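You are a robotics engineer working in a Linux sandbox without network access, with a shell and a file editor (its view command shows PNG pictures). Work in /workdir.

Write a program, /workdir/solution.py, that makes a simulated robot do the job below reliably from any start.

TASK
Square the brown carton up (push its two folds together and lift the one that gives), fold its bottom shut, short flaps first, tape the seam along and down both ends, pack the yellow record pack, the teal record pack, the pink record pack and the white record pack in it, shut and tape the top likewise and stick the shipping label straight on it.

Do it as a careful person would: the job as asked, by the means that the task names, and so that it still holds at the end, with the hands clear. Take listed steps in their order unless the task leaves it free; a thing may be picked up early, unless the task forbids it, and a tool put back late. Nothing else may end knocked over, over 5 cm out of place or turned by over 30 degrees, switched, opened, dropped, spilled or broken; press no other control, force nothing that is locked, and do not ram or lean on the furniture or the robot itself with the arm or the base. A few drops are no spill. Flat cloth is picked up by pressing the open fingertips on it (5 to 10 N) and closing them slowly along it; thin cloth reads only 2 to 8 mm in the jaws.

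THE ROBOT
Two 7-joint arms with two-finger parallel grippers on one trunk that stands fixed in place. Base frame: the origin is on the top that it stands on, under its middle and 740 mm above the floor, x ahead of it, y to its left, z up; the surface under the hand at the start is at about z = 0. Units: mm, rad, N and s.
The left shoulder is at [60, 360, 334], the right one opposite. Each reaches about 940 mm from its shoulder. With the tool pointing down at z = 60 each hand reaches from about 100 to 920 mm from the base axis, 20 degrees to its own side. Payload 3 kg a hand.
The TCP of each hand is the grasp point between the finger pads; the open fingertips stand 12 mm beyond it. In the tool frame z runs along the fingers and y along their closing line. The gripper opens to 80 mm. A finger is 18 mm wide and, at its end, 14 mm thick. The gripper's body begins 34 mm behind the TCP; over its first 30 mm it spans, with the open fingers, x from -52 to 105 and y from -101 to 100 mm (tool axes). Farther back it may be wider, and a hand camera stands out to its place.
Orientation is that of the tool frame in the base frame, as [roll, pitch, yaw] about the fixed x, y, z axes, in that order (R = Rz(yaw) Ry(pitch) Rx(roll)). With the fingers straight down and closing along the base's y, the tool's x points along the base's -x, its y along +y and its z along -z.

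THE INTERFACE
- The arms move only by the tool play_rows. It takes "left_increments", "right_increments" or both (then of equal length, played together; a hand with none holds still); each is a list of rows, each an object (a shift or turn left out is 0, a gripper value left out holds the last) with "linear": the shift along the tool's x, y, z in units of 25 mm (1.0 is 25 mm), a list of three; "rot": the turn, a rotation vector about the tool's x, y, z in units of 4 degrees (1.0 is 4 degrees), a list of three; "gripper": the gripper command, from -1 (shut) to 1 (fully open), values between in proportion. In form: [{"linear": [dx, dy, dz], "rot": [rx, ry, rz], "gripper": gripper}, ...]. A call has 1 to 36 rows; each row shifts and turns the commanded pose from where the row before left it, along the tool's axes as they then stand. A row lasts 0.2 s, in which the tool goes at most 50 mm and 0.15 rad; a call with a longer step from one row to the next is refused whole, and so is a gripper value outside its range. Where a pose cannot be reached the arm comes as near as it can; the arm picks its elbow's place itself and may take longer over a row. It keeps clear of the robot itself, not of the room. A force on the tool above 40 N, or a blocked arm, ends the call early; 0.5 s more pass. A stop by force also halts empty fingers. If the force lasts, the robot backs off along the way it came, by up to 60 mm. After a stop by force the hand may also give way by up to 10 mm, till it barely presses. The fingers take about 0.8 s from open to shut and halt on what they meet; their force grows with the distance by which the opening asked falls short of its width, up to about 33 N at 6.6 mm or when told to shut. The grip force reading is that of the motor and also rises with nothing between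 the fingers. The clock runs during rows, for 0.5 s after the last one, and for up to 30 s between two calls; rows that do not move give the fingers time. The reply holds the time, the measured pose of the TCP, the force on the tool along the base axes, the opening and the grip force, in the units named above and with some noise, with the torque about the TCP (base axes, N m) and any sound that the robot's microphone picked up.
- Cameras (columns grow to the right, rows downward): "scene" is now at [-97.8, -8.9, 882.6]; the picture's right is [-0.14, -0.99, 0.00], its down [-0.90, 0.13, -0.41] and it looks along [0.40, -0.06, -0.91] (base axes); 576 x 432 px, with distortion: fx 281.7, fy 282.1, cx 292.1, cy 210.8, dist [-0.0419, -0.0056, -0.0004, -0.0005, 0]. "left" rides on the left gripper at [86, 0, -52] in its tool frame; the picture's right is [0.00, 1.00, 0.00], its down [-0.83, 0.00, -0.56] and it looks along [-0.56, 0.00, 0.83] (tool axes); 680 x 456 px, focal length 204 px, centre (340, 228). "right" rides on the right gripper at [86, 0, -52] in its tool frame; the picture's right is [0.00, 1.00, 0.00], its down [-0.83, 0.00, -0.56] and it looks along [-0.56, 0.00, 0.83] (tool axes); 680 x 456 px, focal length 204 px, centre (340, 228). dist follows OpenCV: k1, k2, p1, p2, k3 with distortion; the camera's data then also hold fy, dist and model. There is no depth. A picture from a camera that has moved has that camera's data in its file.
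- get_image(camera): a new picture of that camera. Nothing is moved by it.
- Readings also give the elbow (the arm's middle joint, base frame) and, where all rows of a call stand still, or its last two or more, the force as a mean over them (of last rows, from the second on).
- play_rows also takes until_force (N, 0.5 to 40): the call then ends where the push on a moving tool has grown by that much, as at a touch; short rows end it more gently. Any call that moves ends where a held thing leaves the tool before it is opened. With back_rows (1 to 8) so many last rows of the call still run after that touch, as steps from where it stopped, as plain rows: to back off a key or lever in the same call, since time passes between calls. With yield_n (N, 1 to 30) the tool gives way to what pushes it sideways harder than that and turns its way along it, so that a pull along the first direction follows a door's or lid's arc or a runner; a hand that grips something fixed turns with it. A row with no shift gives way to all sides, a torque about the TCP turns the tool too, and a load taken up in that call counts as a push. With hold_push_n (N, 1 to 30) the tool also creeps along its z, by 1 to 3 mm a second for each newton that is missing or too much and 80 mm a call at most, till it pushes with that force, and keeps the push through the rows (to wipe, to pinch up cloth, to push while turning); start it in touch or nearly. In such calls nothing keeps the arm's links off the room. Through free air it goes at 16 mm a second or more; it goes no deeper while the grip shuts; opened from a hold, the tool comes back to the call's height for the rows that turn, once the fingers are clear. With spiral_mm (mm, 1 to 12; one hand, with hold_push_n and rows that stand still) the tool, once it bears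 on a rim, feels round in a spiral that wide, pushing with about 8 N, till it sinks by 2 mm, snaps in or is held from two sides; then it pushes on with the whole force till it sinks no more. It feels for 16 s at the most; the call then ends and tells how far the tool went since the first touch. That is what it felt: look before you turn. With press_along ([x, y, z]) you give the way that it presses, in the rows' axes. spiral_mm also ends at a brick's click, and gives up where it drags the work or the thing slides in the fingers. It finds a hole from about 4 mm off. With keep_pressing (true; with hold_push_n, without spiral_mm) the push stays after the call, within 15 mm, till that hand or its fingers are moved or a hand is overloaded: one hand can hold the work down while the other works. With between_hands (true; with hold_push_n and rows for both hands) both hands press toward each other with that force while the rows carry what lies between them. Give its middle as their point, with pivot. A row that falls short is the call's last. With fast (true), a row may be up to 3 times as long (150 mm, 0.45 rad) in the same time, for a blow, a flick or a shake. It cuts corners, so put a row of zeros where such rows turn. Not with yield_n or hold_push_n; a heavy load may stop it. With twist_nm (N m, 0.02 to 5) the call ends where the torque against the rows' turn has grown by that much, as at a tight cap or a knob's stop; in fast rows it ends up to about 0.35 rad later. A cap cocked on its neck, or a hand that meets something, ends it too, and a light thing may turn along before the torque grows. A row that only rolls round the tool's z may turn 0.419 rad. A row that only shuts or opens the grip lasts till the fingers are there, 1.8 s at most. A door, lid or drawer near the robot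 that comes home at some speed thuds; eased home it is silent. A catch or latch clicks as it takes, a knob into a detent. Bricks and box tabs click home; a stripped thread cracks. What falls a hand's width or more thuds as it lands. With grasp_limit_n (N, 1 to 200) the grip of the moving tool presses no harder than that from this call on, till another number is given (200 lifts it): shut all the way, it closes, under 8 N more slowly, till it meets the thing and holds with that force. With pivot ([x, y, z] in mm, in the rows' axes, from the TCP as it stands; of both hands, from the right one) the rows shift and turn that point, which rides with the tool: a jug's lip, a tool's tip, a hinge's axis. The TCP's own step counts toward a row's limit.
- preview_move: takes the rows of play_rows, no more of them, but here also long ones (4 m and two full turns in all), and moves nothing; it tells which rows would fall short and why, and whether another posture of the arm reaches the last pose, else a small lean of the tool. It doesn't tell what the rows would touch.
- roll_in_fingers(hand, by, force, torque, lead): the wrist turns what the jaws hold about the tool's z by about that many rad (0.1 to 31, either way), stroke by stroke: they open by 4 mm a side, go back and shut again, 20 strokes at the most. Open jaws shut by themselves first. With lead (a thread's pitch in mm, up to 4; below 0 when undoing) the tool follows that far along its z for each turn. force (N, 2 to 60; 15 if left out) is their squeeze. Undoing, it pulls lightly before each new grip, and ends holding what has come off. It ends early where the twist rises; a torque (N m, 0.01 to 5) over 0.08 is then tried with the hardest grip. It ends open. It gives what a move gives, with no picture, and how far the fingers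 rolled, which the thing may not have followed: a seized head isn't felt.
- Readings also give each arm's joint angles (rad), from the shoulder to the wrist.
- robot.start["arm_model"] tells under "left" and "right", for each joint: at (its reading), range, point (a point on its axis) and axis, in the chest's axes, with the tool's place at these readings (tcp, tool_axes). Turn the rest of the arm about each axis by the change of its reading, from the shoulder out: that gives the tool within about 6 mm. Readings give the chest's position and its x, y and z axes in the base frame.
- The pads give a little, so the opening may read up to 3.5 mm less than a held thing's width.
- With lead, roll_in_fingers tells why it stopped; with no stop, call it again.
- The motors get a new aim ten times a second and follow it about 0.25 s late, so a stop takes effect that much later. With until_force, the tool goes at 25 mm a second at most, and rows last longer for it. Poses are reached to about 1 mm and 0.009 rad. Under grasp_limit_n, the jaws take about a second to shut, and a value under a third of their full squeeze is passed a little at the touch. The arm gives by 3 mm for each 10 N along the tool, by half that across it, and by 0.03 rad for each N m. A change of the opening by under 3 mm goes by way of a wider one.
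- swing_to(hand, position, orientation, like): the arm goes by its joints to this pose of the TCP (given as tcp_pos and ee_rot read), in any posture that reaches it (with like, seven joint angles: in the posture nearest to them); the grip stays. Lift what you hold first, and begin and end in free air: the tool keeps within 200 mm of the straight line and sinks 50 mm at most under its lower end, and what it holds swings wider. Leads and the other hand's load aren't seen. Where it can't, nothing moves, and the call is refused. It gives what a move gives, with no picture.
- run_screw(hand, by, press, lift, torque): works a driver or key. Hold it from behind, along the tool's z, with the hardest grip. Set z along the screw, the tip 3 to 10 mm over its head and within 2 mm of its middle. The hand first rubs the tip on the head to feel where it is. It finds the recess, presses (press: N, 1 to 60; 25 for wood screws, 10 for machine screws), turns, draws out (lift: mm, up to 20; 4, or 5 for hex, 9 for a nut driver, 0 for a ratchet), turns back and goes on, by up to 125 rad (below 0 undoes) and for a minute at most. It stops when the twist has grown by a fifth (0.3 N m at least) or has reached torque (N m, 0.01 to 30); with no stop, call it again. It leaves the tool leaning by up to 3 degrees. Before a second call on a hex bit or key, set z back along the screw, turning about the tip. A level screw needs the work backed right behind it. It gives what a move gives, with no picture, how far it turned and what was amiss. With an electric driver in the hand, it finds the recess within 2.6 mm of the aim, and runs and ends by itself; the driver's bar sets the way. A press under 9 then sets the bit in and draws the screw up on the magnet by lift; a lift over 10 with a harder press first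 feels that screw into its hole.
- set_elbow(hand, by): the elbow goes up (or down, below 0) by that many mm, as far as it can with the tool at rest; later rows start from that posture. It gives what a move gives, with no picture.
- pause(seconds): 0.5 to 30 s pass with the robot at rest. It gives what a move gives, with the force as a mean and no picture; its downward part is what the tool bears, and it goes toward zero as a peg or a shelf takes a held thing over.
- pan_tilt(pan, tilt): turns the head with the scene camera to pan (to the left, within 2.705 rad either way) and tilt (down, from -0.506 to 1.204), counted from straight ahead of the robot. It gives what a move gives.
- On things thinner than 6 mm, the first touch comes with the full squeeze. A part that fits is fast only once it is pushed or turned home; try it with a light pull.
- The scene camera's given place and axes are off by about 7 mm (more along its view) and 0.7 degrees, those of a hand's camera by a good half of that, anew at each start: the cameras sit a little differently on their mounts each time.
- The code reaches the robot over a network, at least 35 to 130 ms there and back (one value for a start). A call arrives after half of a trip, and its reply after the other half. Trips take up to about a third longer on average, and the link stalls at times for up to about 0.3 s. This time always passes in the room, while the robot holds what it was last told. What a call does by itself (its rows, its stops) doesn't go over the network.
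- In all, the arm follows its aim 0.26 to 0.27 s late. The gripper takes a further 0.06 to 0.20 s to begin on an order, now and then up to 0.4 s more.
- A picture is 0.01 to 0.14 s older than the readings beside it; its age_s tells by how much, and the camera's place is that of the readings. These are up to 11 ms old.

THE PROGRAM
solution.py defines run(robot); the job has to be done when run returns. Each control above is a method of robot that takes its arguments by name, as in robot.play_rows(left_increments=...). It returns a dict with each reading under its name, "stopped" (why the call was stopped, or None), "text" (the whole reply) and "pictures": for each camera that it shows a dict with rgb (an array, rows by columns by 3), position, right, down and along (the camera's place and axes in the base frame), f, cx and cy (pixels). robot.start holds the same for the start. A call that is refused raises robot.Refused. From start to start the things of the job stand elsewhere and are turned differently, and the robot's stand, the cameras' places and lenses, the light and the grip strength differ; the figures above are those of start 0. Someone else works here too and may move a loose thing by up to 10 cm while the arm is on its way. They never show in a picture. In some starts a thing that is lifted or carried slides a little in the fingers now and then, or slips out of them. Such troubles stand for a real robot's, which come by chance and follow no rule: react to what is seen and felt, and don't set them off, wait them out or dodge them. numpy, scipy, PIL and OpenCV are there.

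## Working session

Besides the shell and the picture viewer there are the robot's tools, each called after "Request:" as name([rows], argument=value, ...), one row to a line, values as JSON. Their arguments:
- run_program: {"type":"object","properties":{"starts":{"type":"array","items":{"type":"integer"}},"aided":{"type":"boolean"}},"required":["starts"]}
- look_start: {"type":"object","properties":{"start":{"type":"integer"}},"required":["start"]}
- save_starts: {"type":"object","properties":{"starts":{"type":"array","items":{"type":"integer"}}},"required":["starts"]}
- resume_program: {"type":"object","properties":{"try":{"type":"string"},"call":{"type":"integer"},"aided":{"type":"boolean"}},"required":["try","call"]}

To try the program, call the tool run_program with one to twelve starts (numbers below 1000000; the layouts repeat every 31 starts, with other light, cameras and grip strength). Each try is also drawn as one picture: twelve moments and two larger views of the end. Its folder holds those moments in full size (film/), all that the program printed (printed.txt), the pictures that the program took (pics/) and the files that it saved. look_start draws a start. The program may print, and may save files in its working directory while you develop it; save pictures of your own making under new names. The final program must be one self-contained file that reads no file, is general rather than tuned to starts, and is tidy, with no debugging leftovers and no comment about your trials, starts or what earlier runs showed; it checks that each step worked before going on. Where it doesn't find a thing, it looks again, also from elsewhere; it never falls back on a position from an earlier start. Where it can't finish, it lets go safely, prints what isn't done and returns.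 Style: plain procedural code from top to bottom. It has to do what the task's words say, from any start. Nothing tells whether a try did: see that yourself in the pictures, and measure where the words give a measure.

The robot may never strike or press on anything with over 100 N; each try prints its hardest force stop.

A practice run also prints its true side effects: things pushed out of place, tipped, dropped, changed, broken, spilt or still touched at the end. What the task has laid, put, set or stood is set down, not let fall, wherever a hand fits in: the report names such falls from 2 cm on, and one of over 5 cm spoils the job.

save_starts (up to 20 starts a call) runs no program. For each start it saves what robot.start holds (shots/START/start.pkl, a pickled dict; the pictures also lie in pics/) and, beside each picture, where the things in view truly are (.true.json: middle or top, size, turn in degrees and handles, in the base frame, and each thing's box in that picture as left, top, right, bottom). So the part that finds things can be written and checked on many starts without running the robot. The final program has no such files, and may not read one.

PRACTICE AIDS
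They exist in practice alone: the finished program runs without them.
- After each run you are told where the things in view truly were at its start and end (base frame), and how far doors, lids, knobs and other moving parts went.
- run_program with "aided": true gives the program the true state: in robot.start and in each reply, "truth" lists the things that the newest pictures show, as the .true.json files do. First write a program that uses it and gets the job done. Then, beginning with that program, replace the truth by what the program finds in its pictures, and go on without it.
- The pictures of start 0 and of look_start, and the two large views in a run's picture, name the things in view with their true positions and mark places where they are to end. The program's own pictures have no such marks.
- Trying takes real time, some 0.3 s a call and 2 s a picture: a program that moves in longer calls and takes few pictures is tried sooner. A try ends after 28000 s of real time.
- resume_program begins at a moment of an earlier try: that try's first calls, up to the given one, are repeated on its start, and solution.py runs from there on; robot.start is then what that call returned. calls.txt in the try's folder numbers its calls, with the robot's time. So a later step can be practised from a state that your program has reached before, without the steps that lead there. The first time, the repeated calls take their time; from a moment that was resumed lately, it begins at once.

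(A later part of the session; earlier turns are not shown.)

```bash
cd /workdir; cat src/a_base.py src/b_arm.py
```

```text
"""Squares the carton up, tapes its bottom, packs the four record packs, tapes its top and labels it.

Lengths are in mm and angles in degrees, but joint angles in rad.  A pose is a pair (position, axes),
and a way is a list of poses.
"""
import re
from contextlib import suppress
from functools import lru_cache

import cv2
import numpy as np
from scipy.linalg import block_diag
from scipy.spatial.transform import Rotation

L, R, SCENE = 'left', 'right', 'scene'
X, Y, Z = np.eye(3)
PACKS = ('yellow', 'teal', 'pink', 'white')

STATE = {}   # the robot, its newest readings and what has been measured
AIM = {}     # hand -> its commanded pose
LOAD = {}    # hand -> balls (x, y, z, radius in the tool frame) round what it carries
PLACES = {}  # name -> the pose in which a loose thing was last seen or left
THINGS = {}  # name -> box round a thing that the arms have to keep clear of
HEARD = []   # sounds that the microphone has picked up


class Trouble(Exception):
    """A step did not work."""


class Unseen(Trouble):
    """A thing does not show in the pictures."""


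class Slipped(Trouble):
    """What a hand held has left it."""


# ---------------------------------------------------------------- geometry

def vec(*numbers):
    return np.array(numbers, float)


def unit(v):
    return v / np.linalg.norm(v, axis=-1, keepdims=True)


def length(v):
    return np.linalg.norm(v, axis=-1)


def sin(angle):
    return np.sin(np.radians(angle))


def cos(angle):
    return np.cos(np.radians(angle))


def rot(axis, angle):
    return Rotation.from_rotvec(np.multiply.outer(np.radians(angle), axis)).as_matrix()


def azimuth(v):
    return np.degrees(np.arctan2(v[1], v[0]))


def wrapped(angle, period=360):
    return (angle + period / 2) % period - period / 2


def frame(z, x):
    """Axes with this z, and with x as near to the given one as it can be."""
    z = unit(z)
    x = unit(x - z * (x @ z))
    return np.column_stack([x, np.cross(z, x), z])


def leaning(out, lean, camera):
    """Tool axes with the fingers down, the wrist leant toward out and the hand camera on the given side."""
    return frame(-Z * cos(lean) - out * sin(lean), camera)


def touching(point, normal, axes, opening=0):
    """The pose in which the fingertips, centred on the point, just touch the plane through it."""
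    depth = 9 * abs(normal @ axes[:, 0]) + (opening / 2 + 14) * abs(normal @ axes[:, 1])
    return point - 12 * axes[:, 2] + depth * normal, axes


def viewing(eye, target, up):
    """The pose that puts the hand camera at eye, looking at the target."""
    view = frame(target - eye, up)
    axes = view @ rot(Y, 34.3)
    return eye - axes @ vec(86, 0, -52), axes


def holding(origin, axes, grip):
    """The grip, which is a pose in the frame of a thing, in the base frame."""
    return origin + axes @ grip[0], axes @ grip[1]


def box(centre, size, axes=np.eye(3)):
    return dict(centre=vec(*centre), half=vec(*size) / 2, axes=axes)


def gap(centres, radii, block):
    """Distances from balls to a box."""
    d = np.abs((centres - block['centre']) @ block['axes']) - block['half']
    return length(np.maximum(d, 0)) + np.minimum(d.max(-1), 0) - radii


def apart(centres, radii, centres2, radii2):
    """The least distance between two sets of balls."""
    return (length(centres[..., :, None, :] - centres2[..., None, :, :]) - radii[:, None] - radii2).min((-1, -2))


def between(a, b, count):
    """So many poses, evenly spaced after a and ending with b."""
    turn = Rotation.from_matrix(a[1].T @ b[1]).as_rotvec()
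    shares = np.arange(1, count + 1)[:, None] / count
    return list(zip(a[0] + shares * (b[0] - a[0]), a[1] @ Rotation.from_rotvec(shares * turn).as_matrix()))


def steps(a, b, stride, turn):
    """How many steps of at most stride mm and turn rad lead from pose a to pose b."""
    need = max(length(b[0] - a[0]) / stride, Rotation.from_matrix(a[1].T @ b[1]).magnitude() / turn)
    return max(1, int(np.ceil(need - 1e-6)))


def in_step(ways, stride=24, turn=0.11):
    """The hands' ways cut into short steps that they take together."""
    fine = {hand: way[:1] for hand, way in ways.items()}
    for poses in list(zip(*ways.values()))[1:]:
        count = max(steps(fine[hand][-1], pose, stride, turn) for hand, pose in zip(ways, poses))
        for hand, pose in zip(ways, poses):
            fine[hand] += between(fine[hand][-1], pose, count)
    return fine


def both(poses):
    """A way for each hand, from a list of {hand: pose}."""
    return {hand: [pose[hand] for pose in poses] for hand in (L, R)}


def script(moves):
    """One way for each hand from a row of moves; a hand that a move leaves out holds still."""
    ways = {L: [], R: []}
    for move in moves:
        count = len(next(iter(move.values())))
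        for hand in ways:
            ways[hand] += move.get(hand, ways[hand][-1:] * count)
    return ways


# ---------------------------------------------------------------- readings and straight moves

def other(hand):
    return L if hand == R else R


def measured(hand):
    now = STATE['readings']
    return vec(*now[hand + '_tcp_pos']), Rotation.from_euler('xyz', now[hand + '_ee_rot']).as_matrix()


def force(hand):
    now = STATE['readings']
    return vec(*now.get(hand + '_mean force', now[hand + '_ft_force']))


def width(hand):
    return STATE['readings'][hand + '_width']


def joints(hand):
    return vec(*STATE['readings'][hand + '_joint angles'])


def command(name, **arguments):
    """Calls a control that moves the robot, and tells why it was stopped ('' if it was not)."""
    reply = STATE['readings'] = getattr(STATE['robot'], name)(**arguments)
    HEARD.extend(re.findall(r'\w+', reply.get('heard') or ''))
    stopped = reply['stopped'] or ''
    if stopped:
        AIM.update({hand: measured(hand) for hand in (L, R)})
    if LOAD and 'left the tool' in stopped:
        STATE.pop('held', None)
        LOAD.clear()
        raise Slipped('it slipped out of the fingers')
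    return stopped


def rows(way, opening):
    result = []
    for (p, axes), (p2, axes2) in zip(way, way[1:]):
        turn = np.degrees(Rotation.from_matrix(axes.T @ axes2).as_rotvec())
        result.append({'linear': ((p2 - p) @ axes / 25).tolist(), 'rot': (turn / 4).tolist()})
        if opening is not None:
            result[-1]['gripper'] = opening / 40 - 1
    return result


def play(ways, grips=None, stride=45, turn=0.14, rest=0, retries=0, **options):
    """Moves the hands together along their ways, and then holds still for rest rows.

    After a stop by force it creeps on past that place, so many times.
    """
    ways = in_step({hand: [AIM[hand]] + way + way[-1:] * rest for hand, way in ways.items()}, stride, turn)
    count = len(next(iter(ways.values())))
    for first in range(0, count - 1, 36):
        before = dict(AIM)
        part = {hand: way[first:first + 37] for hand, way in ways.items()}
        increments = {hand + '_increments': rows(way, (grips or {}).get(hand)) for hand, way in part.items()}
        stopped = command('play_rows', **increments, **options)
        if stopped and retries:
            row = re.search(r'row (\d+)', stopped)
            onward = min(first + (int(row[1]) - 1 if row else 36), count - 1)
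            remaining = {hand: ways.get(hand, [before[hand]] * count)[onward:] for hand in (L, R)}
            play({hand: way[:3] for hand, way in remaining.items()}, grips, 1.5, turn, 0, retries - 1)
            return play({hand: way[3:] or way[-1:] for hand, way in remaining.items()},
                        grips, stride, turn, rest, retries - 1)
        if stopped:
            raise Trouble(stopped)
        for hand, way in part.items():
            AIM[hand] = (measured(hand)[0], way[-1][1]) if 'hold_push_n' in options else way[-1]
        for hand, way in part.items():
            if any(key.startswith(hand + ' hand out of reach') for key in STATE['readings']):
                AIM[hand] = measured(hand)
                if steps(AIM[hand], way[-1], 12, 0.08) > 1:
                    raise Trouble('a pose is out of reach')


def go(hand, *poses, grip=None, **options):
    play({hand: list(poses) or [AIM[hand]]}, {hand: grip}, **options)


def moved(pose, shift):
    return pose[0] + shift, pose[1]


def shift(hand, by, **options):
    go(hand, moved(AIM[hand], by), **options)


def feel(shifts, newtons, stride=1.5):
    """Shifts the hands slowly until they meet something, and tells whether they did."""
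    start = dict(AIM)
    ways = in_step({hand: [start[hand], moved(start[hand], by)] for hand, by in shifts.items()}, stride)
    stopped = command('play_rows', until_force=newtons,
                      **{hand + '_increments': rows(way, None) for hand, way in ways.items()})
    for hand, by in shifts.items():
        if not stopped:
            AIM[hand] = ways[hand][-1]
        elif "row's line" in stopped:
            AIM[hand] = moved(start[hand], unit(by) * ((measured(hand)[0] - start[hand][0]) @ unit(by)))
    return bool(stopped)


def bear_down(hand, newtons, weight=0):
    """Raises or lowers the hand till it presses down with about that force, and tells by how much it did."""
    start = AIM[hand][0]
    for leeway in np.linspace(1.5, 3.5, 9):
        excess = force(hand)[2] + weight - newtons
        if abs(excess) < leeway:
            return AIM[hand][0] - start
        shift(hand, Z * np.clip(excess / 3, -2.5, 2.5), stride=1.3, rest=3, retries=1)
    raise Trouble('the carton is not where the hand should press on it')


def slide(hand, pose, newtons, stride):
    """Slides the fingertips, pressed down with that force, to the pose's place on what they touch."""
    for _ in range(4):
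        height = AIM[hand][0][2] + (AIM[hand][1] - pose[1])[2] @ vec(9 * np.sign(-pose[1][2, 0]), 0, 12)
        try:
            return go(hand, (vec(*pose[0][:2], height), pose[1]), stride=stride, turn=0.05, rest=2,
                      hold_push_n=newtons, press_along=unit(-(AIM[hand][1] + pose[1])[2]).tolist())
        except Trouble:
            continue
    raise Trouble('the fingertips do not slide on')


def settle(*hands):
    """Takes out what is left between the commanded poses and the measured ones."""
    ways = {hand: [AIM[hand]] for hand in hands}
    AIM.update({hand: measured(hand) for hand in hands})
    play(ways)


# ---------------------------------------------------------------- the arms: postures and swings

LOWEST = vec(-2.862, -1.728, -2.862, 0.105, -2.862, -0.576, -3.648)
HIGHEST = vec(2.862, 1.728, 2.862, 3.037, 2.862, 3.124, 2.077)
EASY = vec(0, 0, 0, 2.3, 0, 1.2, -0.8)
ASIDE = {L: vec(-2.1, 0.25, 0.7, 1.9, -0.2, 1.1, -0.6), R: vec(0.15, -0.3, -1.6, 2.1, -0.3, 1.1, -0.6)}
SHOULDER = {L: vec(60, 360, 334), R: vec(60, -360, 334)}
FOOT = {hand: box((-40, SHOULDER[hand][1], 15), (220, 190, 30)) for hand in (L, R)}
SIGN = {L: -1, R: 1}
UPPER_ARM, FOREARM, WRIST = vec(82.5, 0, 316), vec(-82.5, 0, 384), vec(-88, 0, 207)
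FIXED = [box((0, 0, 450), (50, 50, 900)), box((0, 0, 25), (110, 110, 50)), box((0, 0, 75), (190, 46, 30)),
         box((300, -150, -20), (900, 1600, 40))]  # the head's post, its foot, its bracket and the table


def ball_rows(*strings):
    """Balls (link, x, y, z, radius) from strings of them (link, first centre, last centre, radius, count)."""
    return np.array([(link, *centre, radius) for link, first, last, radius, count in strings
                     for centre in np.linspace(first, last, count)])


BODY = ball_rows(
    (6, (0, 47, 3), (0, 56, -30), 9, 3), (6, (0, -47, 3), (0, -56, -30), 9, 3),
    (6, (0, -82, -54), (0, 82, -54), 21, 7), (6, (0, -80, -90), (0, 80, -90), 22, 5), (6, (0, 0, -85), 0, 32, 1),
    (6, (-36, 0, -65), 0, 21, 1), (6, (93, 0, -66), 0, 20, 1), (6, (60, 0, -87), 0, 8, 1),
    (6, (-45, 45, -138), 0, 24, 1), (6, (0, 0, -135), (0, 0, -255), 46, 4),
    (4, (0, -5, 0), (0, 75, 0), 50, 3), (4, (0, 85, -50), (0, 60, -160), 32, 3),
    (4, (0, 0, -200), (0, 0, -310), 56, 3), (3, (0, -55, 0), (0, 55, 0), 58, 3),
    (2, (0, 0, 250), (0, 0, 90), 58, 3), (0, (0, -65, 0), (0, 65, 0), 60, 3), (0, (0, 0, -100), (0, 0, -300), 62, 4))
AT_PALM, AT_WRIST, AT_FOREARM, AT_UPPER_ARM, AT_SHOULDER, AT_BASE = 6, 27, 30, 39, 42, 45  # where parts begin in BODY


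def about_z(angle):
    c, s, o = np.cos(angle), np.sin(angle), np.zeros_like(angle)
    return np.stack([c, -s, o, s, c, o, o, o, o + 1], -1).reshape(np.shape(angle) + (3, 3))


def about_y(angle):
    c, s, o = np.cos(angle), np.sin(angle), np.zeros_like(angle)
    return np.stack([c, o, s, o, o + 1, o, -s, o, c], -1).reshape(np.shape(angle) + (3, 3))


def links(hand, q):
    """Origins and axes of the seven links in the postures q; the last link is the tool."""
    axes = [np.eye(3)]
    for k in range(7):
        axes.append(axes[-1] @ (about_y(q[..., k]) if k % 2 else about_z(SIGN[hand] * q[..., k])))
    elbow = SHOULDER[hand] + axes[3] @ UPPER_ARM
    wrist = elbow + axes[4] @ FOREARM
    shoulder = np.broadcast_to(SHOULDER[hand], elbow.shape)
    origins = [shoulder, shoulder, shoulder, elbow, wrist, wrist, wrist + axes[6] @ WRIST]
    return np.stack(origins, -2), np.stack(axes[1:], -3)


def tool(hand, q):
    origins, axes = links(hand, q)
    return origins[..., 6, :], axes[..., 6, :, :]


def balls(hand, q, body=BODY):
    origins, axes = links(hand, q)
    k = body[:, 0].astype(int)
    return origins[..., k, :] + (axes[..., k, :, :] @ body[:, 1:4, None])[..., 0], body[:, 4]


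def opened(opening):
    """The arm's balls with the fingers opened so wide."""
    body = BODY.copy()
    body[:AT_PALM, 2] -= np.sign(body[:AT_PALM, 2]) * (40 - opening / 2)
    return body


def postures(hand, pose):
    """Postures, all somewhat different, that put the tool in this pose."""
    q7 = np.linspace(LOWEST[6], HIGHEST[6], 230)
    flange = pose[1] @ about_z(-SIGN[hand] * q7)
    back = np.einsum('nji,nj->ni', flange, SHOULDER[hand] - pose[0] + flange @ WRIST)
    a, b = length(UPPER_ARM), length(FOREARM)
    found = []
    with np.errstate(invalid='ignore'):
        q4 = np.arccos((length(back) ** 2 - a * a - b * b) / (2 * a * b)) + np.arccos(UPPER_ARM @ FOREARM / (a * b))
        folded = -FOREARM - about_y(-q4) @ UPPER_ARM
        for wrist_side in (1, -1):
            q6 = wrist_side * np.arccos(folded[:, 2] / length(back[:, ::2])) - np.arctan2(back[:, 0], back[:, 2])
            q6 = wrapped(q6 - 1.3, 2 * np.pi) + 1.3
            turned = np.einsum('nij,nj->ni', about_y(q6), back)
            q5 = wrapped(np.arctan2(0, folded[:, 0]) - np.arctan2(turned[:, 1], turned[:, 0]), 2 * np.pi)
            upper = flange @ about_y(-q6) @ about_z(-q5) @ about_y(-q4)
            for side in (1, -1):
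                q1 = np.arctan2(side * upper[:, 1, 2], side * upper[:, 0, 2])
                q2 = side * np.arccos(np.clip(upper[:, 2, 2], -1, 1))
                q3 = np.arctan2(side * upper[:, 2, 1], -side * upper[:, 2, 0])
                found.append(np.stack([SIGN[hand] * q1, q2, SIGN[hand] * q3, q4, SIGN[hand] * q5, q6, q7], 1))
    found = np.vstack(found)
    kept = np.empty((0, 7))
    for q in found[((found > LOWEST + 0.02) & (found < HIGHEST - 0.02)).all(1)]:
        if (np.abs(kept - q).max(1) > 0.12).all():
            kept = np.vstack([kept, q])
    return kept


def trace(hand, starts, way):
    """The postures (step, start, joint) through which the arm follows the way, moving its joints the least."""
    result = [np.atleast_2d(starts)]
    for p, wanted in in_step({hand: way}, 25, 0.12)[hand][1:]:
        q = result[-1]
        for _ in range(3):
            origins, axes = links(hand, q)
            spins = np.where(np.arange(7)[:, None] % 2, axes[..., 1], SIGN[hand] * axes[..., 2])
            jacobian = np.concatenate([np.cross(spins, origins[:, 6:] - origins) / 1000, spins], -1)
            error = np.hstack([(p - origins[:, 6]) / 1000, np.cross(axes[:, 6], wanted, axis=-2).sum(-1) / 2])
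            normal = jacobian.swapaxes(1, 2) @ jacobian + 1e-5 * np.eye(6)
            q = q + (jacobian @ np.linalg.solve(normal, error[..., None]))[..., 0]
        result.append(q)
    return np.array(result)


def room():
    return FIXED + list(THINGS.values())


def from_itself(centres, radii):
    """How near the hand, with what it carries, comes to its own arm."""
    near, far = AT_FOREARM - len(BODY), AT_UPPER_ARM - len(BODY)
    return apart(centres[..., :near, :], radii[:near], centres[..., far:, :], radii[far:])


def strain(hand, traced, work=(), alone=False):
    """For each start of a trace, how near it comes to joint limits and to things (1 is about touching).

    The hand and wrist may enter the boxes in work.  If alone, the other arm counts only with its base.
    """
    slack = np.minimum(traced - LOWEST, HIGHEST - traced).min((0, 2)).clip(-1)
    slack[np.abs(np.diff(traced, axis=0, prepend=traced[:1])).max((0, 2)) > 0.5] = -1
    beside = slack.clip(-0.2) + np.abs(traced[0] - traced[0, :, None]).max(-1)  # the arm may take a neighbour's course
    slack = np.minimum(slack, beside.min(1))
    c, r = balls(hand, traced)
    c2, r2 = balls(other(hand), joints(other(hand)), BODY[AT_BASE if alone else AT_PALM:])

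    def nearest(first, last, blocks):
        return [gap(c[..., first:last, :], r[first:last], block).min((0, 2)) for block in blocks]

    def from_mate(first, last):
        return [apart(c[..., first:last, :], r[first:last], c2, r2).min(0)]

    others = [block for block in room() if not any(block is entered for entered in work)]
    palm = np.min(nearest(AT_PALM, AT_WRIST, others) + from_mate(AT_PALM, AT_WRIST), 0)
    arm = np.min(nearest(AT_WRIST, AT_BASE, others) + from_mate(AT_WRIST, AT_BASE)
                 + nearest(AT_FOREARM + 3, AT_BASE, work), 0)
    own = from_itself(c, r).min(0)
    inward = (SIGN[hand] * (links(hand, traced)[0][..., 3, 1] - SHOULDER[hand][1])).max(0)
    stretch = 0.55 - traced[..., 3].min(0).clip(0)
    return (np.exp(-palm / 3) + np.exp(-slack / 0.04) + np.exp(-arm / 12) + np.exp(-own / 12) + np.exp(stretch / 0.08)
            + ((inward - 60).clip(0) / 400) ** 2 + 0.03 * length(traced[0] - EASY))


def ranked(hand, way, work=(), alone=False):
    """(strain, posture) for the postures in which the way can be begun, the best one first."""
    starts = postures(hand, way[0])
    if not len(starts):
        return [(np.inf, None)]
    costs = strain(hand, trace(hand, starts, way), work, alone)
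    costs += (0.1 if hand in LOAD else 0.02) * length(starts - joints(hand))
    slant = np.abs(starts[:, 1])  # with the upper arm upright or low, a swing leaves the posture to chance
    costs += 0.2 * (slant < 0.15) + 0.1 * (slant - 0.9).clip(0) + 0.3 * (from_itself(*balls(hand, starts)) < 38)
    return [(costs[k], starts[k]) for k in np.argsort(costs)]


def clearance(hand, q, blocks):
    """How much room the arm and its load have in the postures q."""
    load = np.insert(LOAD.get(hand, np.empty((0, 4))), 0, 6, axis=1)
    c, r = balls(hand, q, np.vstack([load, BODY]))
    end = len(load) + AT_SHOULDER
    gaps = [gap(c[..., :end, :], r[:end], block).min(-1) for block in blocks]
    gaps.append(apart(c[..., :end, :], r[:end], *balls(other(hand), joints(other(hand)))) - 30)
    return np.min(gaps + [from_itself(c, r) - 15, 100 * q[..., 3] - 40], 0)


def load_place(hand, q):
    p, axes = tool(hand, q)
    return p + axes @ LOAD.get(hand, np.zeros((1, 4)))[:, :3].mean(0)


def detour(hand, before, tries, after, blocks, beeline):
    """For each of the postures tried, how bad it is to pass through it between two others.

    A load might fall, so its way should be short, low and near the beeline.  A swing may miss an awkward posture.
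    """
    p = load_place(hand, np.vstack([np.linspace(before, tries, 5), np.linspace(tries, after, 5)]))
    way = (length(np.diff(p, axis=0)) * (1 + p[1:, :, 2] / 300)).sum(0)
    astray = (length((p[:, :, None] - beeline)[..., :2]).min(-1) ** 2).mean(0) / 10
    awkward = ((0.45 - np.minimum(tries - LOWEST, HIGHEST - tries)).clip(0) ** 2).sum(1) * 10
    awkward += (np.abs(tries[:, 1]) - 0.7).clip(0) + np.exp(-clearance(hand, tries, blocks) / 40)
    return ((way + astray if hand in LOAD else 0.4 * way) + 500 * awkward
            + 80 * (length(tries - before) ** 2 + length(tries - after) ** 2))


def route(hand, goal, blocks, seed):
    """Postures from the present one to the goal, with free straight moves of the joints between them."""
    start = joints(hand)
    ends = clearance(hand, np.array([start, goal]), blocks) - 3
    beeline = np.linspace(load_place(hand, start), load_place(hand, goal), 20)
    random = np.random.default_rng(seed)

    def reach(a, b):
        q = np.linspace(a, b, int(np.abs(b - a).max() / 0.07) + 2)
        need = np.minimum(ends[0] + 25 * length(q - start), ends[1] + 25 * length(q - goal)).clip(max=35)
        for k in range(0, len(q), 12):
            tight = clearance(hand, q[k:k + 12], blocks) < need[k:k + 12]
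            if tight.any():
                return q[:k + np.argmax(tight)], False
        return q, True

    def shortened(path):
        short = [start]
        while len(path) > 1:
            path = path[next(k for k in range(len(path) - 1, 0, -1) if k == 1 or reach(path[0], path[k])[1]):]
            short.append(path[0])
        return short

    def grow(tree, q):
        branch = min(tree, key=lambda path: np.sum((path[-1] - q) ** 2))
        free, arrived = reach(branch[-1], q)
        tree += [branch + [k] for k in (free if arrived else free[:-2])[:0:-8][::-1]]
        return arrived

    def eased(path):
        path = [start] + [q for a, b in zip(path, path[1:])
                          for q in np.linspace(a, b, int(length(b - a) / 1.6) + 2)[1:]]
        for scatter in np.linspace(0.25, 0.05, 16 if hand in LOAD else 6):
            for k in range(1, len(path) - 1):
                before, now, after = path[k - 1:k + 2]
                tries = np.vstack([now, random.normal(now, scatter, (80, 7))])
                best = np.argsort(detour(hand, before, tries, after, blocks, beeline))[:5]
                path[k] = next((tries[n] for n in best
                                if n == 0 or reach(tries[n], before)[1] and reach(tries[n], after)[1]), now)
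        return path

    if reach(start, goal)[1]:
        return eased([start, goal])
    trees, found = [[[start]], [[goal]]], []
    for k in range(500):
        scatter = random.normal(0, min(0.3 + k / 60, 1.1), 7)
        grow(trees[k % 2], np.clip(start + (goal - start) * random.uniform() + scatter, LOWEST + 0.2, HIGHEST - 0.2))
        if grow(trees[1 - k % 2], trees[k % 2][-1][-1]):
            found.append(shortened(trees[0][-1] + trees[1][-1][-2::-1]))
            trees = [[[start]], [[goal]]]
        if found and k + 10 * len(found) > 50:
            break
    if not found:
        raise Trouble('there is no free way for the %s arm' % hand)
    return eased(min(found, key=lambda path: length(np.diff(path, axis=0)).sum()))


def legs(hand, a, b):
    """The move from posture a to b, cut into swings in which the tool keeps near to a straight line."""
    p = tool(hand, np.linspace(a, b, 20))[0]
    if length(p - np.linspace(p[0], p[-1], 20)).max() < 160 and p[:, 2].min() > min(p[0, 2], p[-1, 2]) - 35:
        return [b]
    return legs(hand, a, (a + b) / 2) + legs(hand, (a + b) / 2, b)


def swing(hand, q, blocks, halvings=2):
    """Swings the arm into a posture and tells whether it got there.  A refused swing is halved, or done by rows."""
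    pose = tool(hand, q)
    try:
        stopped = command('swing_to', hand=hand, position=pose[0].tolist(), like=q.tolist(),
                          orientation=Rotation.from_matrix(pose[1]).as_euler('xyz').tolist())
    except STATE['robot'].Refused:
        way = list(zip(*tool(hand, np.linspace(joints(hand), q, 6))))
        traced = trace(hand, joints(hand), way)[:, 0]
        free = clearance(hand, traced, blocks)
        within = np.all((traced > LOWEST + 0.02) & (traced < HIGHEST - 0.02))
        if not (within and np.abs(traced[-1] - q).max() < 0.25 and free.min() > min(25, free[0] - 5, free[-1] - 5)):
            halves = (joints(hand) + q) / 2, q
            return halvings > 0 and all(swing(hand, half, blocks, halvings - 1) for half in halves)
        go(hand, *way[1:], stride=30, turn=0.1)
    else:
        if stopped:
            raise Trouble(stopped)
        AIM[hand] = pose if steps(pose, measured(hand), 6, 0.04) == 1 else measured(hand)
    return np.abs(joints(hand) - q).max() < 0.3


def travel(hand, goal, work=()):
    """Takes the arm to a posture, round everything that is in the way."""
    blocks = room() + list(work)
    if np.abs(joints(hand) - goal).max() < 0.02:
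        return
    for seed in range(3):
        path = route(hand, goal, blocks, seed)
        if all(swing(hand, q, blocks) for a, b in zip(path, path[1:]) for q in legs(hand, a, b)):
            return
    raise Trouble('the %s arm does not get into its posture' % hand)


def take_best(options, work):
    """Travels to the best of the options (strain, {hand: posture}, result) that can be reached; gives its result."""
    failed = []
    for cost, goals, result in sorted(options, key=lambda option: option[0]):
        if cost > 4 or len(failed) > 2:
            break
        if any(np.abs(goals[hand] - q).max() < 0.6 for hand, q in failed):
            continue
        try:
            for hand in sorted(goals, key=lambda hand: clearance(hand, goals[hand], []) < 10):
                travel(hand, goals[hand], work)
            return result
        except Slipped:
            raise
        except Trouble:
            failed.append((hand, goals[hand]))
    raise Trouble('no posture of the arms reaches there')


def hop(hand, *ways, work=(), alone=False):
    """Takes the arm to the beginning of the way that it can follow best, and tells which one that is."""
    return take_best([(cost, {hand: q}, k) for k, way in enumerate(ways)
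                      for cost, q in ranked(hand, way, work, alone)], work)


def hop_both(ways, work=()):
    """Takes both arms to the beginnings of their ways, in postures in which they keep clear of each other."""
    ways = in_step(ways)
    starts, costs, bodies = {}, {}, {}
    for hand in (L, R):
        good = ranked(hand, ways[hand], work, alone=True)
        if good[0][1] is None:
            raise Trouble('the %s arm does not reach there' % hand)
        good = good[:max(4, sum(cost < good[0][0] + 0.3 for cost, _ in good))]
        costs[hand], starts[hand] = zip(*good[::len(good) // 20 + 1])
        bodies[hand] = balls(hand, trace(hand, np.array(starts[hand]), ways[hand])[::2], BODY[AT_PALM:AT_SHOULDER])
    options = []
    for a, left in enumerate(starts[L]):
        gaps = apart(bodies[L][0][:, a, None], bodies[L][1], *bodies[R]).min(0)
        options += [(costs[L][a] + costs[R][b] + np.exp(-gaps[b] / 10), {L: left, R: right}, None)
                    for b, right in enumerate(starts[R])]
    take_best(options, work)
```

```bash
cd /workdir; sed -n 1,420p src/d_job.py
```

```text
# ---------------------------------------------------------------- looking round

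def from_above(y, work):
    """A picture of the table from the right hand, held so far to the left of the robot."""
    hop(R, [viewing(vec(310, y, 600 if 'rim' in STATE and y > -300 else 415), vec(270, y, 0), -X)], work=work)
    return look(R)


def search(name):
    """Looks for a thing all over the table and beside it, from one place after another."""
    last = PLACES[name][0][1] if name in PLACES else 0
    work = carton(92, 350) + [box((400, -300, 100), (600, 1600, 200))]
    for y in sorted((-850, -640, -400, -170, 60, 220), key=lambda y: abs(y - last)):
        with suppress(Trouble):
            if name != 'gun':
                return see(name, from_above(y, work) + look(SCENE), anywhere=True)
            y = np.clip(sum(red_ray(*from_above(y, work)))[1], -780, -30)
            return see_fallen_gun(from_above(y + 90, work) + from_above(y - 90, work) + look(SCENE))
    raise Unseen('the %s is nowhere to be seen' % name)


def stayed(name, *cameras):
    """Looks at a thing again, searches for it if it is gone, and tells whether it has stayed in place."""
    try:
        return see(name, look(*cameras))
    except Unseen:
        search(name)
        return False


def survey():
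    """Finds everything on the table."""
    views = look(L, R, SCENE)
    if not MOUNTS['error'].any():
        see_fingers(views[0])
        see_fingers(views[1])
    see_table(views)
    limit = STATE['table'][0] - 190  # the hands draw back from the wall before they swing
    play({hand: [moved(pose, min(limit - pose[0][0], 0) * X)] for hand, pose in AIM.items()}, stride=25)
    unknown = [box((400, -200, 100), (600, 1400, 200)), box((600, -200, 135), (300, 1400, 270))]
    travel(L, ASIDE[L], unknown)
    views += from_above(-170, unknown) + from_above(-640, unknown) + look(SCENE)
    for name in SHAPES:
        try:
            see(name, views if name == 'leaflet' else views[3:], anywhere=True)
        except Unseen:
            search(name)
    see_table(views)
    STATE['gun place'] = PLACES['gun']


def corner():
    """The leaflet's near left corner."""
    middle, axes = PLACES['leaflet']
    return middle + axes @ vec(-210, -75, 0) + max(0, 190 * axes[1, 1]) * Y


def carton(flaps, wide=190):
    """Boxes round the carton, once it is square.  Where it is upright, its flaps stand so high."""
    if 'rim' in STATE:
        rim, u = STATE['rim']
        return [box((*rim[:2], (rim[2] + flaps) / 2), (220, wide, rim[2] + flaps), frame(Z, u))]
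    if 'lying' in STATE:
        return [box(STATE['lying'][0], (230, 394, 188), frame(Z, STATE['lying'][1]))]
    return []


# ---------------------------------------------------------------- making room
# A grip is the tool's pose in the frame of the thing that it holds.

PARK_GRIP = 80 * Z, frame(-Z, X)
PACK_BALLS = np.array([(x, 0, z, 24) for x in (-74, -25, 25, 74) for z in (10, 60, 110, 154)])


def grasp(name, thinnest, thickest):
    """Shuts the right hand, and tells whether the thing is between its fingers."""
    go(R, grip=0, retries=1)
    if thinnest < width(R) < thickest:
        (origin, axes), (p, tool_axes) = PLACES[name], measured(R)
        STATE['held'] = name, ((p - origin) @ axes, axes.T @ tool_axes)
        del THINGS[name]
    return 'held' in STATE


def let_go(place, opening):
    """Opens the right hand on the thing that it has set down at this place."""
    go(R, grip=opening, rest=2)
    del LOAD[R]
    note(STATE.pop('held')[0], place)


def take_pack(name, plan, work=()):
    """Grips a pack and gives the rest of its way.  plan(centre, axes) is that way, from above the pack on."""
    def ways():
        centre, axes = PLACES[name]
        return [plan(centre, axes), plan(centre, rot(Z, 180) @ axes)]

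    for _ in range(5):
        k = hop(R, *ways(), work=work)
        if not stayed(name, R):
            continue
        go(R, moved(ways()[k][1], 40 * Z), grip=48, rest=1)
        if see(name, look(R)):
            way = ways()[k]
            go(R, moved(way[1], 32 * Z), way[1], stride=16)
            if grasp(name, 24, 37):
                LOAD[R] = PACK_BALLS
                return way[2:]
            go(R, grip=48)
        shift(R, 70 * Z)
    raise Trouble('the %s pack cannot be gripped' % name)


def stand_pack(name, centre, grip):
    """Sets the pack, which hangs a little above that place, down on the table."""
    axes = frame(Z, AIM[R][1][:, 0])
    go(R, holding(centre + 12 * Z, axes, see_held(name, grip)), stride=10)
    if not feel({R: -30 * Z}, 4):
        raise Trouble('the %s pack does not meet the table' % name)
    let_go((centre, axes), 44)
    shift(R, 70 * Z)
    see(name, look(R))


def free_spot(name):
    """A place on the right of the table where a pack can stand out of the way."""
    shaft = np.array([(u, 0, up) for u in range(-80, 81, 20) for up in range(30, 280, 30)])
    grid = np.array([(x, y, 0) for x in range(-130, -600, -4) for y in range(30, 400, 5)])
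    spots = STATE['table'] + grid
    taken = dict(THINGS, handy=moved_box(BOUNDS['gun'], handy_place()),
                 hand=moved_box(box((-110, -17, 0), (240, 220, 30)), handy_place()))
    del taken[name]
    for yaw in (90, 0, 60, 120, 30, 150):
        axes = rot(Z, yaw)
        free = (grid[:, 1] >= 30 + 50 * sin(yaw)) & (length((spots - SHOULDER[R])[:, :2]) > 360)
        for thing, block in taken.items():
            gaps = gap(spots[free, None] + shaft @ axes.T, 16, block).min(1)
            free[free] = gaps > (27 if thing in (*PACKS, 'leaflet') else 15)
        if free.any():
            return spots[free][np.argmax(spots[free] @ vec(1, -1.5, 0))] + 92 * Z, yaw
    raise Trouble('there is no free place for the %s pack' % name)


def park(name):
    """Stands a pack aside, because the carton needs its place."""
    passing = vec(400, -120, 400), frame(-Z, rot(Z, -120) @ X)

    def plan(centre, axes):
        axes = frame(Z, axes[:, 0] * np.sign(axes[:, 0] @ (SHOULDER[R] - centre)))
        return [holding(centre + by, axes, PARK_GRIP)
                for by in (110 * Z, 0, 20 * Z, vec(max(290 - centre[0], 0), 0, 220))] + [passing]

    def cost(way):
        return strain(R, trace(R, joints(R), [AIM[R]] + way))[0]

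    spot, yaw = free_spot(name)
    go(R, *take_pack(name, plan))
    spin = (yaw - azimuth(passing[1][:, 0])) % 180
    halfway = vec(min(430, corner()[0]), -480, 425)
    ways = [[(p, rot(Z, share * angle) @ passing[1])
             for p, share in ((halfway, 0.5), (spot + 330 * Z, 1), (spot + 110 * Z, 1))]
            for angle in (spin - 180, spin)]
    if min(map(cost, ways)) > 0.2:
        command('set_elbow', hand=R, by=400)
    go(R, *min(ways, key=cost))
    stand_pack(name, spot, PARK_GRIP)


# ---------------------------------------------------------------- squaring the carton up

def left_fold():
    """The middle of the flat carton's left fold, and the direction from there to its right fold."""
    middle, axes = PLACES['carton']
    return middle - 195 * axes[:, 0], axes[:, 0]


def squaring_place():
    """Where the flat carton's left fold is to lie, left of the leaflet, and the direction to its right fold."""
    return vec(min(385, STATE['table'][0] - 232), corner()[1] + 470, 0), -Y


def dragging(fold, u):
    """The way of the left hand that drags the flat carton round the leaflet to the squaring place."""
    goal, u2 = squaring_place()
    ahead = np.cross(Z, u2)
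    spin = wrapped(azimuth(u2) - azimuth(u))
    middle, end = fold + 195 * u, goal + 195 * u2
    half = 197 * (cos(spin) + abs(sin(spin)))
    first, second = middle, end
    if (middle - end) @ u2 > 45:
        first, second = (p + ahead * min(0, (corner() - p) @ ahead - reach - 10)
                         for p, reach in ((middle - (half - 150) * u2, half), (end, 200)))
    way = []
    for p, angle in ((middle, 0), (first, 0), ((2 * first + second) / 3, spin / 2), ((first + 2 * second) / 3, spin),
                     (second, spin), (end, spin)):
        along = rot(Z, angle) @ u
        p = p - 110 * along + 80 * np.cross(Z, along)
        axes = rot(along, -np.clip((450 - p[0]) / 3.5, 0, 40)) @ frame(-Z, np.cross(along, Z))
        axes = rot(np.cross(along, Z), 2) @ axes
        way.append((p + 12 * Z - axes @ vec(-9, 0, 12), axes))
    return [moved(way[0], 80 * Z)] + way


def drag():
    """Drags the flat carton to where both hands can get at its folds."""
    goal, u2 = squaring_place()
    for _ in range(5):
        stayed('carton', SCENE)
        fold, u = left_fold()
        if np.abs(fold + 195 * u - goal - 195 * u2).max() < 22 and u @ u2 > cos(8):
            return
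        hop(L, dragging(fold, u))
        if not see('carton', look(L, SCENE)):
            continue
        way = dragging(*left_fold())
        go(L, moved(way[1], 8 * Z), grip=80)
        if not feel({L: -13 * Z}, 3):
            raise Trouble('the flat carton is not under the hand')
        for pose in way[1:]:
            slide(L, pose, 11, 25)
        shift(L, 100 * Z)
        note('carton', (goal + 195 * u2, frame(Z, u2)))
        travel(L, ASIDE[L])
    raise Trouble('the flat carton does not follow the hand')


def at_folds(crease, u, angle, push, rise=0, tilt=None):
    """Hand poses with a fingertip's edge in each fold of the carton, opened by angle about its lower crease."""
    tilt = np.interp(angle, (12, 40, 134), (0, 18, 62)) if tilt is None else tilt
    poses = {}
    for hand, side, wall, slope, spare in ((L, -u, 210, tilt, 8), (R, u, 180, angle - tilt, 12)):
        axes = leaning(side, min(angle - slope + spare * max(0, 1 - angle / 90), 45, 24 + 1.6 * slope), side)
        tip = crease + wall * (cos(slope) * side + sin(slope) * Z) - push * side + rise * Z
        poses[hand] = tip - axes @ vec(-9, 0, 11.8), axes
    return poses


def square():
    """Pushes the folds together, lifts the right one, and bends the carton past square since it springs back."""
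    def bending(squeeze):
        return ([(angle, np.interp(angle, (10, 35, 90, 134), (squeeze, 2.5, 1.5, -2)))
                 for angle in (2, 4, 7, 10, 13, 17, 22, 28, 35, 45, 55, 65, 78, 90, 102, 114, 125, 134)]
                + [(angle, 0, 0, tilt) for angle, tilt in ((118, 52), (104, 40), (94, 28), (90, 17), (86, 7))])

    def ways(stages):
        return both([{hand: moved(pose, bias[hand]) for hand, pose in at_folds(crease, u, *stage).items()}
                     for stage in stages])

    bias = {L: 0 * Z, R: 0 * Z}
    drag()
    steady = False
    for _ in range(4):
        fold, u = left_fold()
        crease = fold + 210 * u + 20 * np.cross(Z, u) + 4 * Z
        if steady:
            break
        near_flaps = box(fold + 170 * u + 150 * np.cross(u, Z) + 160 * Z, (340, 100, 340), rot(Z, azimuth(u)))
        hop_both(ways([(2, -12, 60), (2, -12)] + bending(7)), [near_flaps])
        steady = see('carton', look(L, R, SCENE))
    play(ways([(2, -12, 12)]), {L: 0, R: 0})
    settle(L, R)
    play(ways([(2, -9)]), stride=4, rest=2)
    bias = {hand: (AIM[hand][0] - measured(hand)[0]) * Z for hand in (L, R)}
    if not feel({L: 20 * u, R: -20 * u}, 5):
        raise Trouble('the hands do not meet the folds')
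    for hand, pose in at_folds(crease, u, 2, 0).items():
        bias[hand] += u * ((AIM[hand][0] - pose[0]) @ u)
    play(ways([(2, -2), (2, 7)]), stride=2, rest=2)
    stages = bending(7 + np.clip((25 - (force(R) - force(L)) @ u / 2) / 2.8, -2, 4))
    play(ways(stages[:7]), stride=4, turn=0.05)
    play(ways(stages[7:18]), stride=10, turn=0.05, rest=18)
    play(ways(stages[18:]), stride=10, turn=0.05)
    play({L: [moved(AIM[L], -12 * u - 8 * Z)], R: [moved(AIM[R], 15 * u + 5 * Z)]}, stride=3)
    play({L: [moved(AIM[L], -70 * u + 60 * Z)], R: [moved(AIM[R], 60 * u + 20 * Z)]}, {L: 80, R: 80})
    STATE['lying'] = fold + 114 * u + 94 * Z, u
    see_lying(look(L, R, SCENE))


# ---------------------------------------------------------------- carrying the carton between both hands

def at_walls(centre, u, roll, lean, half):
    """Hand poses with the open fingertips on the two end walls, the cameras rolled about u from straight up."""
    facing = u if abs(roll) < 90 else -Y  # with one finger above the other, the hands need not face the walls squarely
    x = rot(facing, roll) @ Z
    return {hand: touching(centre + half * side * u, side * u, frame(-side * facing * cos(lean) - x * sin(lean), x))
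            for hand, side in SIGN.items()}


def turning_place(height, reach):
    """Where the hands hold the carton at this height, beside the leaning leaflet, while it reaches so far ahead."""
    ahead = min(375, corner()[0] - 112 + 0.55 * height, STATE['table'][0] - 18 - reach)
    return vec(ahead, corner()[1] + 138, height)


def working_place():
    return vec(min(310, corner()[0] - 118), 50, 0), -Y


def carry(plan, see_it):
    """Takes the carton by its end walls and sets it down elsewhere.

    plan() gives the stages (centre, direction, roll, lean) of its way.
    """
    def ways(stages, half):
        return [at_walls(*stage, half) for stage in stages]

    for _ in range(3):
        stages = plan()
        hop_both(both(ways([(stages[0][0] + 25 * Z, *stages[0][1:])], 150) + ways(stages[:1], 128)
                      + ways(stages, 109) + ways(stages[-1:], 150)), carton(2))
        if see_it(look(L, R, SCENE)):
            break
    stages = plan()
    play(both(ways(stages[:1], 128)), {L: 80, R: 80}, stride=20, rest=1)
    for half in (106, 104, 102):
        play(both(ways(stages[:1], half)), stride=3, rest=2)
        if (force(R) - force(L)) @ stages[0][1] / 2 > 5:
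            break
    else:
        raise Trouble('the carton is not between the hands')
    play(both(ways(stages[1:-1], half)), stride=25, turn=0.08, rest=2, retries=1)
    if (force(R) - force(L)) @ stages[-1][1] / 2 < 2:
        raise Trouble('the carton has left the hands')
    play(both(ways(stages[-1:], half)), stride=3, rest=1, retries=1)
    play(both(ways(stages[-1:], 150)), stride=8)


def stand_up():
    """Stands the squared carton on its top flaps at the working place."""
    goal, end = working_place()
    end = rot(Z, 4) @ end

    def plan():
        centre, u = STATE['lying']
        stages = [(centre, u, 40, 0), (centre + 12 * Z, u, 40, 0)]
        for a in range(0, 91, 15):
            spot = turning_place(max(197 * sin(a) + 94 * cos(a) + 12, 125), 197 * cos(a) + 94 * sin(a))
            stages.append((spot, -Y, 40 - a, 0))
        stages += [(p, end, -50, 24) for p in (vec(goal[0], spot[1], 209), goal + 209 * Z, goal + 196 * Z)]
        return stages

    carry(plan, see_lying)
    STATE.update(rim=(goal + 297 * Z, end), flaps=(0, 0, 0))


def turn_over():
    """Stands the carton on its taped bottom."""
    spot = turning_place(220, 200)
    goal, end = working_place()

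    def plan():
        rim, u = STATE['rim']
        stages = [(rim - 123 * Z, u, 90, -15), (rim - 108 * Z, u, 90, -15), (vec(rim[0], spot[1], 220), -Y, 90, -15)]
        stages += [(spot, -Y, roll, 0) for roll in range(90, -91, -30)]
        stages += [(p, end, -90, 15) for p in (vec(goal[0], spot[1], 160), goal + 137 * Z, goal + 124 * Z)]
        return stages

    carry(plan, see_upright)
    STATE.update(rim=(goal + 208 * Z, end), flaps=(0, 0, 0))


# ---------------------------------------------------------------- folding flaps
# rim is the middle between the long flaps' hinges and u runs along them, to the right.
# A flap's angle is 0 where it stands upright and 90 where it is shut.
# STATE['flaps'] holds the angles of the short flaps, the near one and the far one.

def on_flap(hinge, out, angle, radius, off):
    """A point over a flap's outer face, and the face's normal."""
    normal = out * cos(angle) + Z * sin(angle)
    return hinge + radius * (Z * cos(angle) - out * sin(angle)) + (2 + off) * normal, normal


def at_short_flaps(rim, u, angle, off=0, radius=59):
    far = np.cross(Z, u)
    return {hand: touching(*on_flap(rim + 107 * out - 12 * far - 4 * Z, out, angle, radius - angle / 12, off),
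                           rot(Z, 33 * SIGN[hand]) @ leaning(out, 43, -far)) for hand, out in ((L, -u), (R, u))}


def on_short_flaps(rim, u, up):
    far = np.cross(Z, u)
    return touching(rim - 68 * far + (up - 2) * Z, Z, leaning(far, 17, -far), 80)


def from_the_right(u, ahead, lean, roll):
    return rot(Z, ahead) @ leaning(u, lean, u) @ rot(Z, roll)


def at_far_flap(rim, u, angle, off=0, up=0):
    far, splayed = np.cross(Z, u), max(-angle / 70, 0)
    spot = on_flap(rim + 91.5 * far + 81 * u + up * Z, far, angle, 77 - abs(angle) / 7 - 14 * splayed, off)
    return touching(*spot, from_the_right(u, 25 - 25 * splayed, 60 - 5 * splayed, -15 * splayed))


def behind_wall(rim, u, off=0, up=0):
    far = np.cross(Z, u)
    return touching(rim + (93.5 + off) * far + 82 * u + (up - 20) * Z, far, from_the_right(u, 22, 54, -6))


def at_near_flap(rim, u, angle, off=0, up=0):
    near = np.cross(u, Z)
    axes = leaning(near, max(angle, 0) / 6, near)
    hinge = rim + 91.5 * near + (-20 if top_up(rim) else 48) * u
    if angle >= 0:
        point = on_flap(hinge, near, angle, 72, off)[0]
    else:
        point = on_flap(hinge, near, angle, 92, 0)[0] - 20 * Z + off * near
    return point + up * Z - axes @ vec(-9, 0, 12), axes


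def astride(rim, u, angle, off=0, up=0):
    """The left hand's fingers on either side of the seam, one of them on the near flap at this angle."""
    near = np.cross(u, Z)
    out = rot(Z, 45) @ near
    axes = leaning(out, 25, out)
    point = on_flap(rim + 91.5 * near - 38 * u, near, angle, 60, off)[0]
    return point + up * Z - axes @ vec(np.interp(angle, (50, 70), (-9, 9)), 40, 12), axes


def beside_seam(rim, u, up):
    near = np.cross(u, Z)
```

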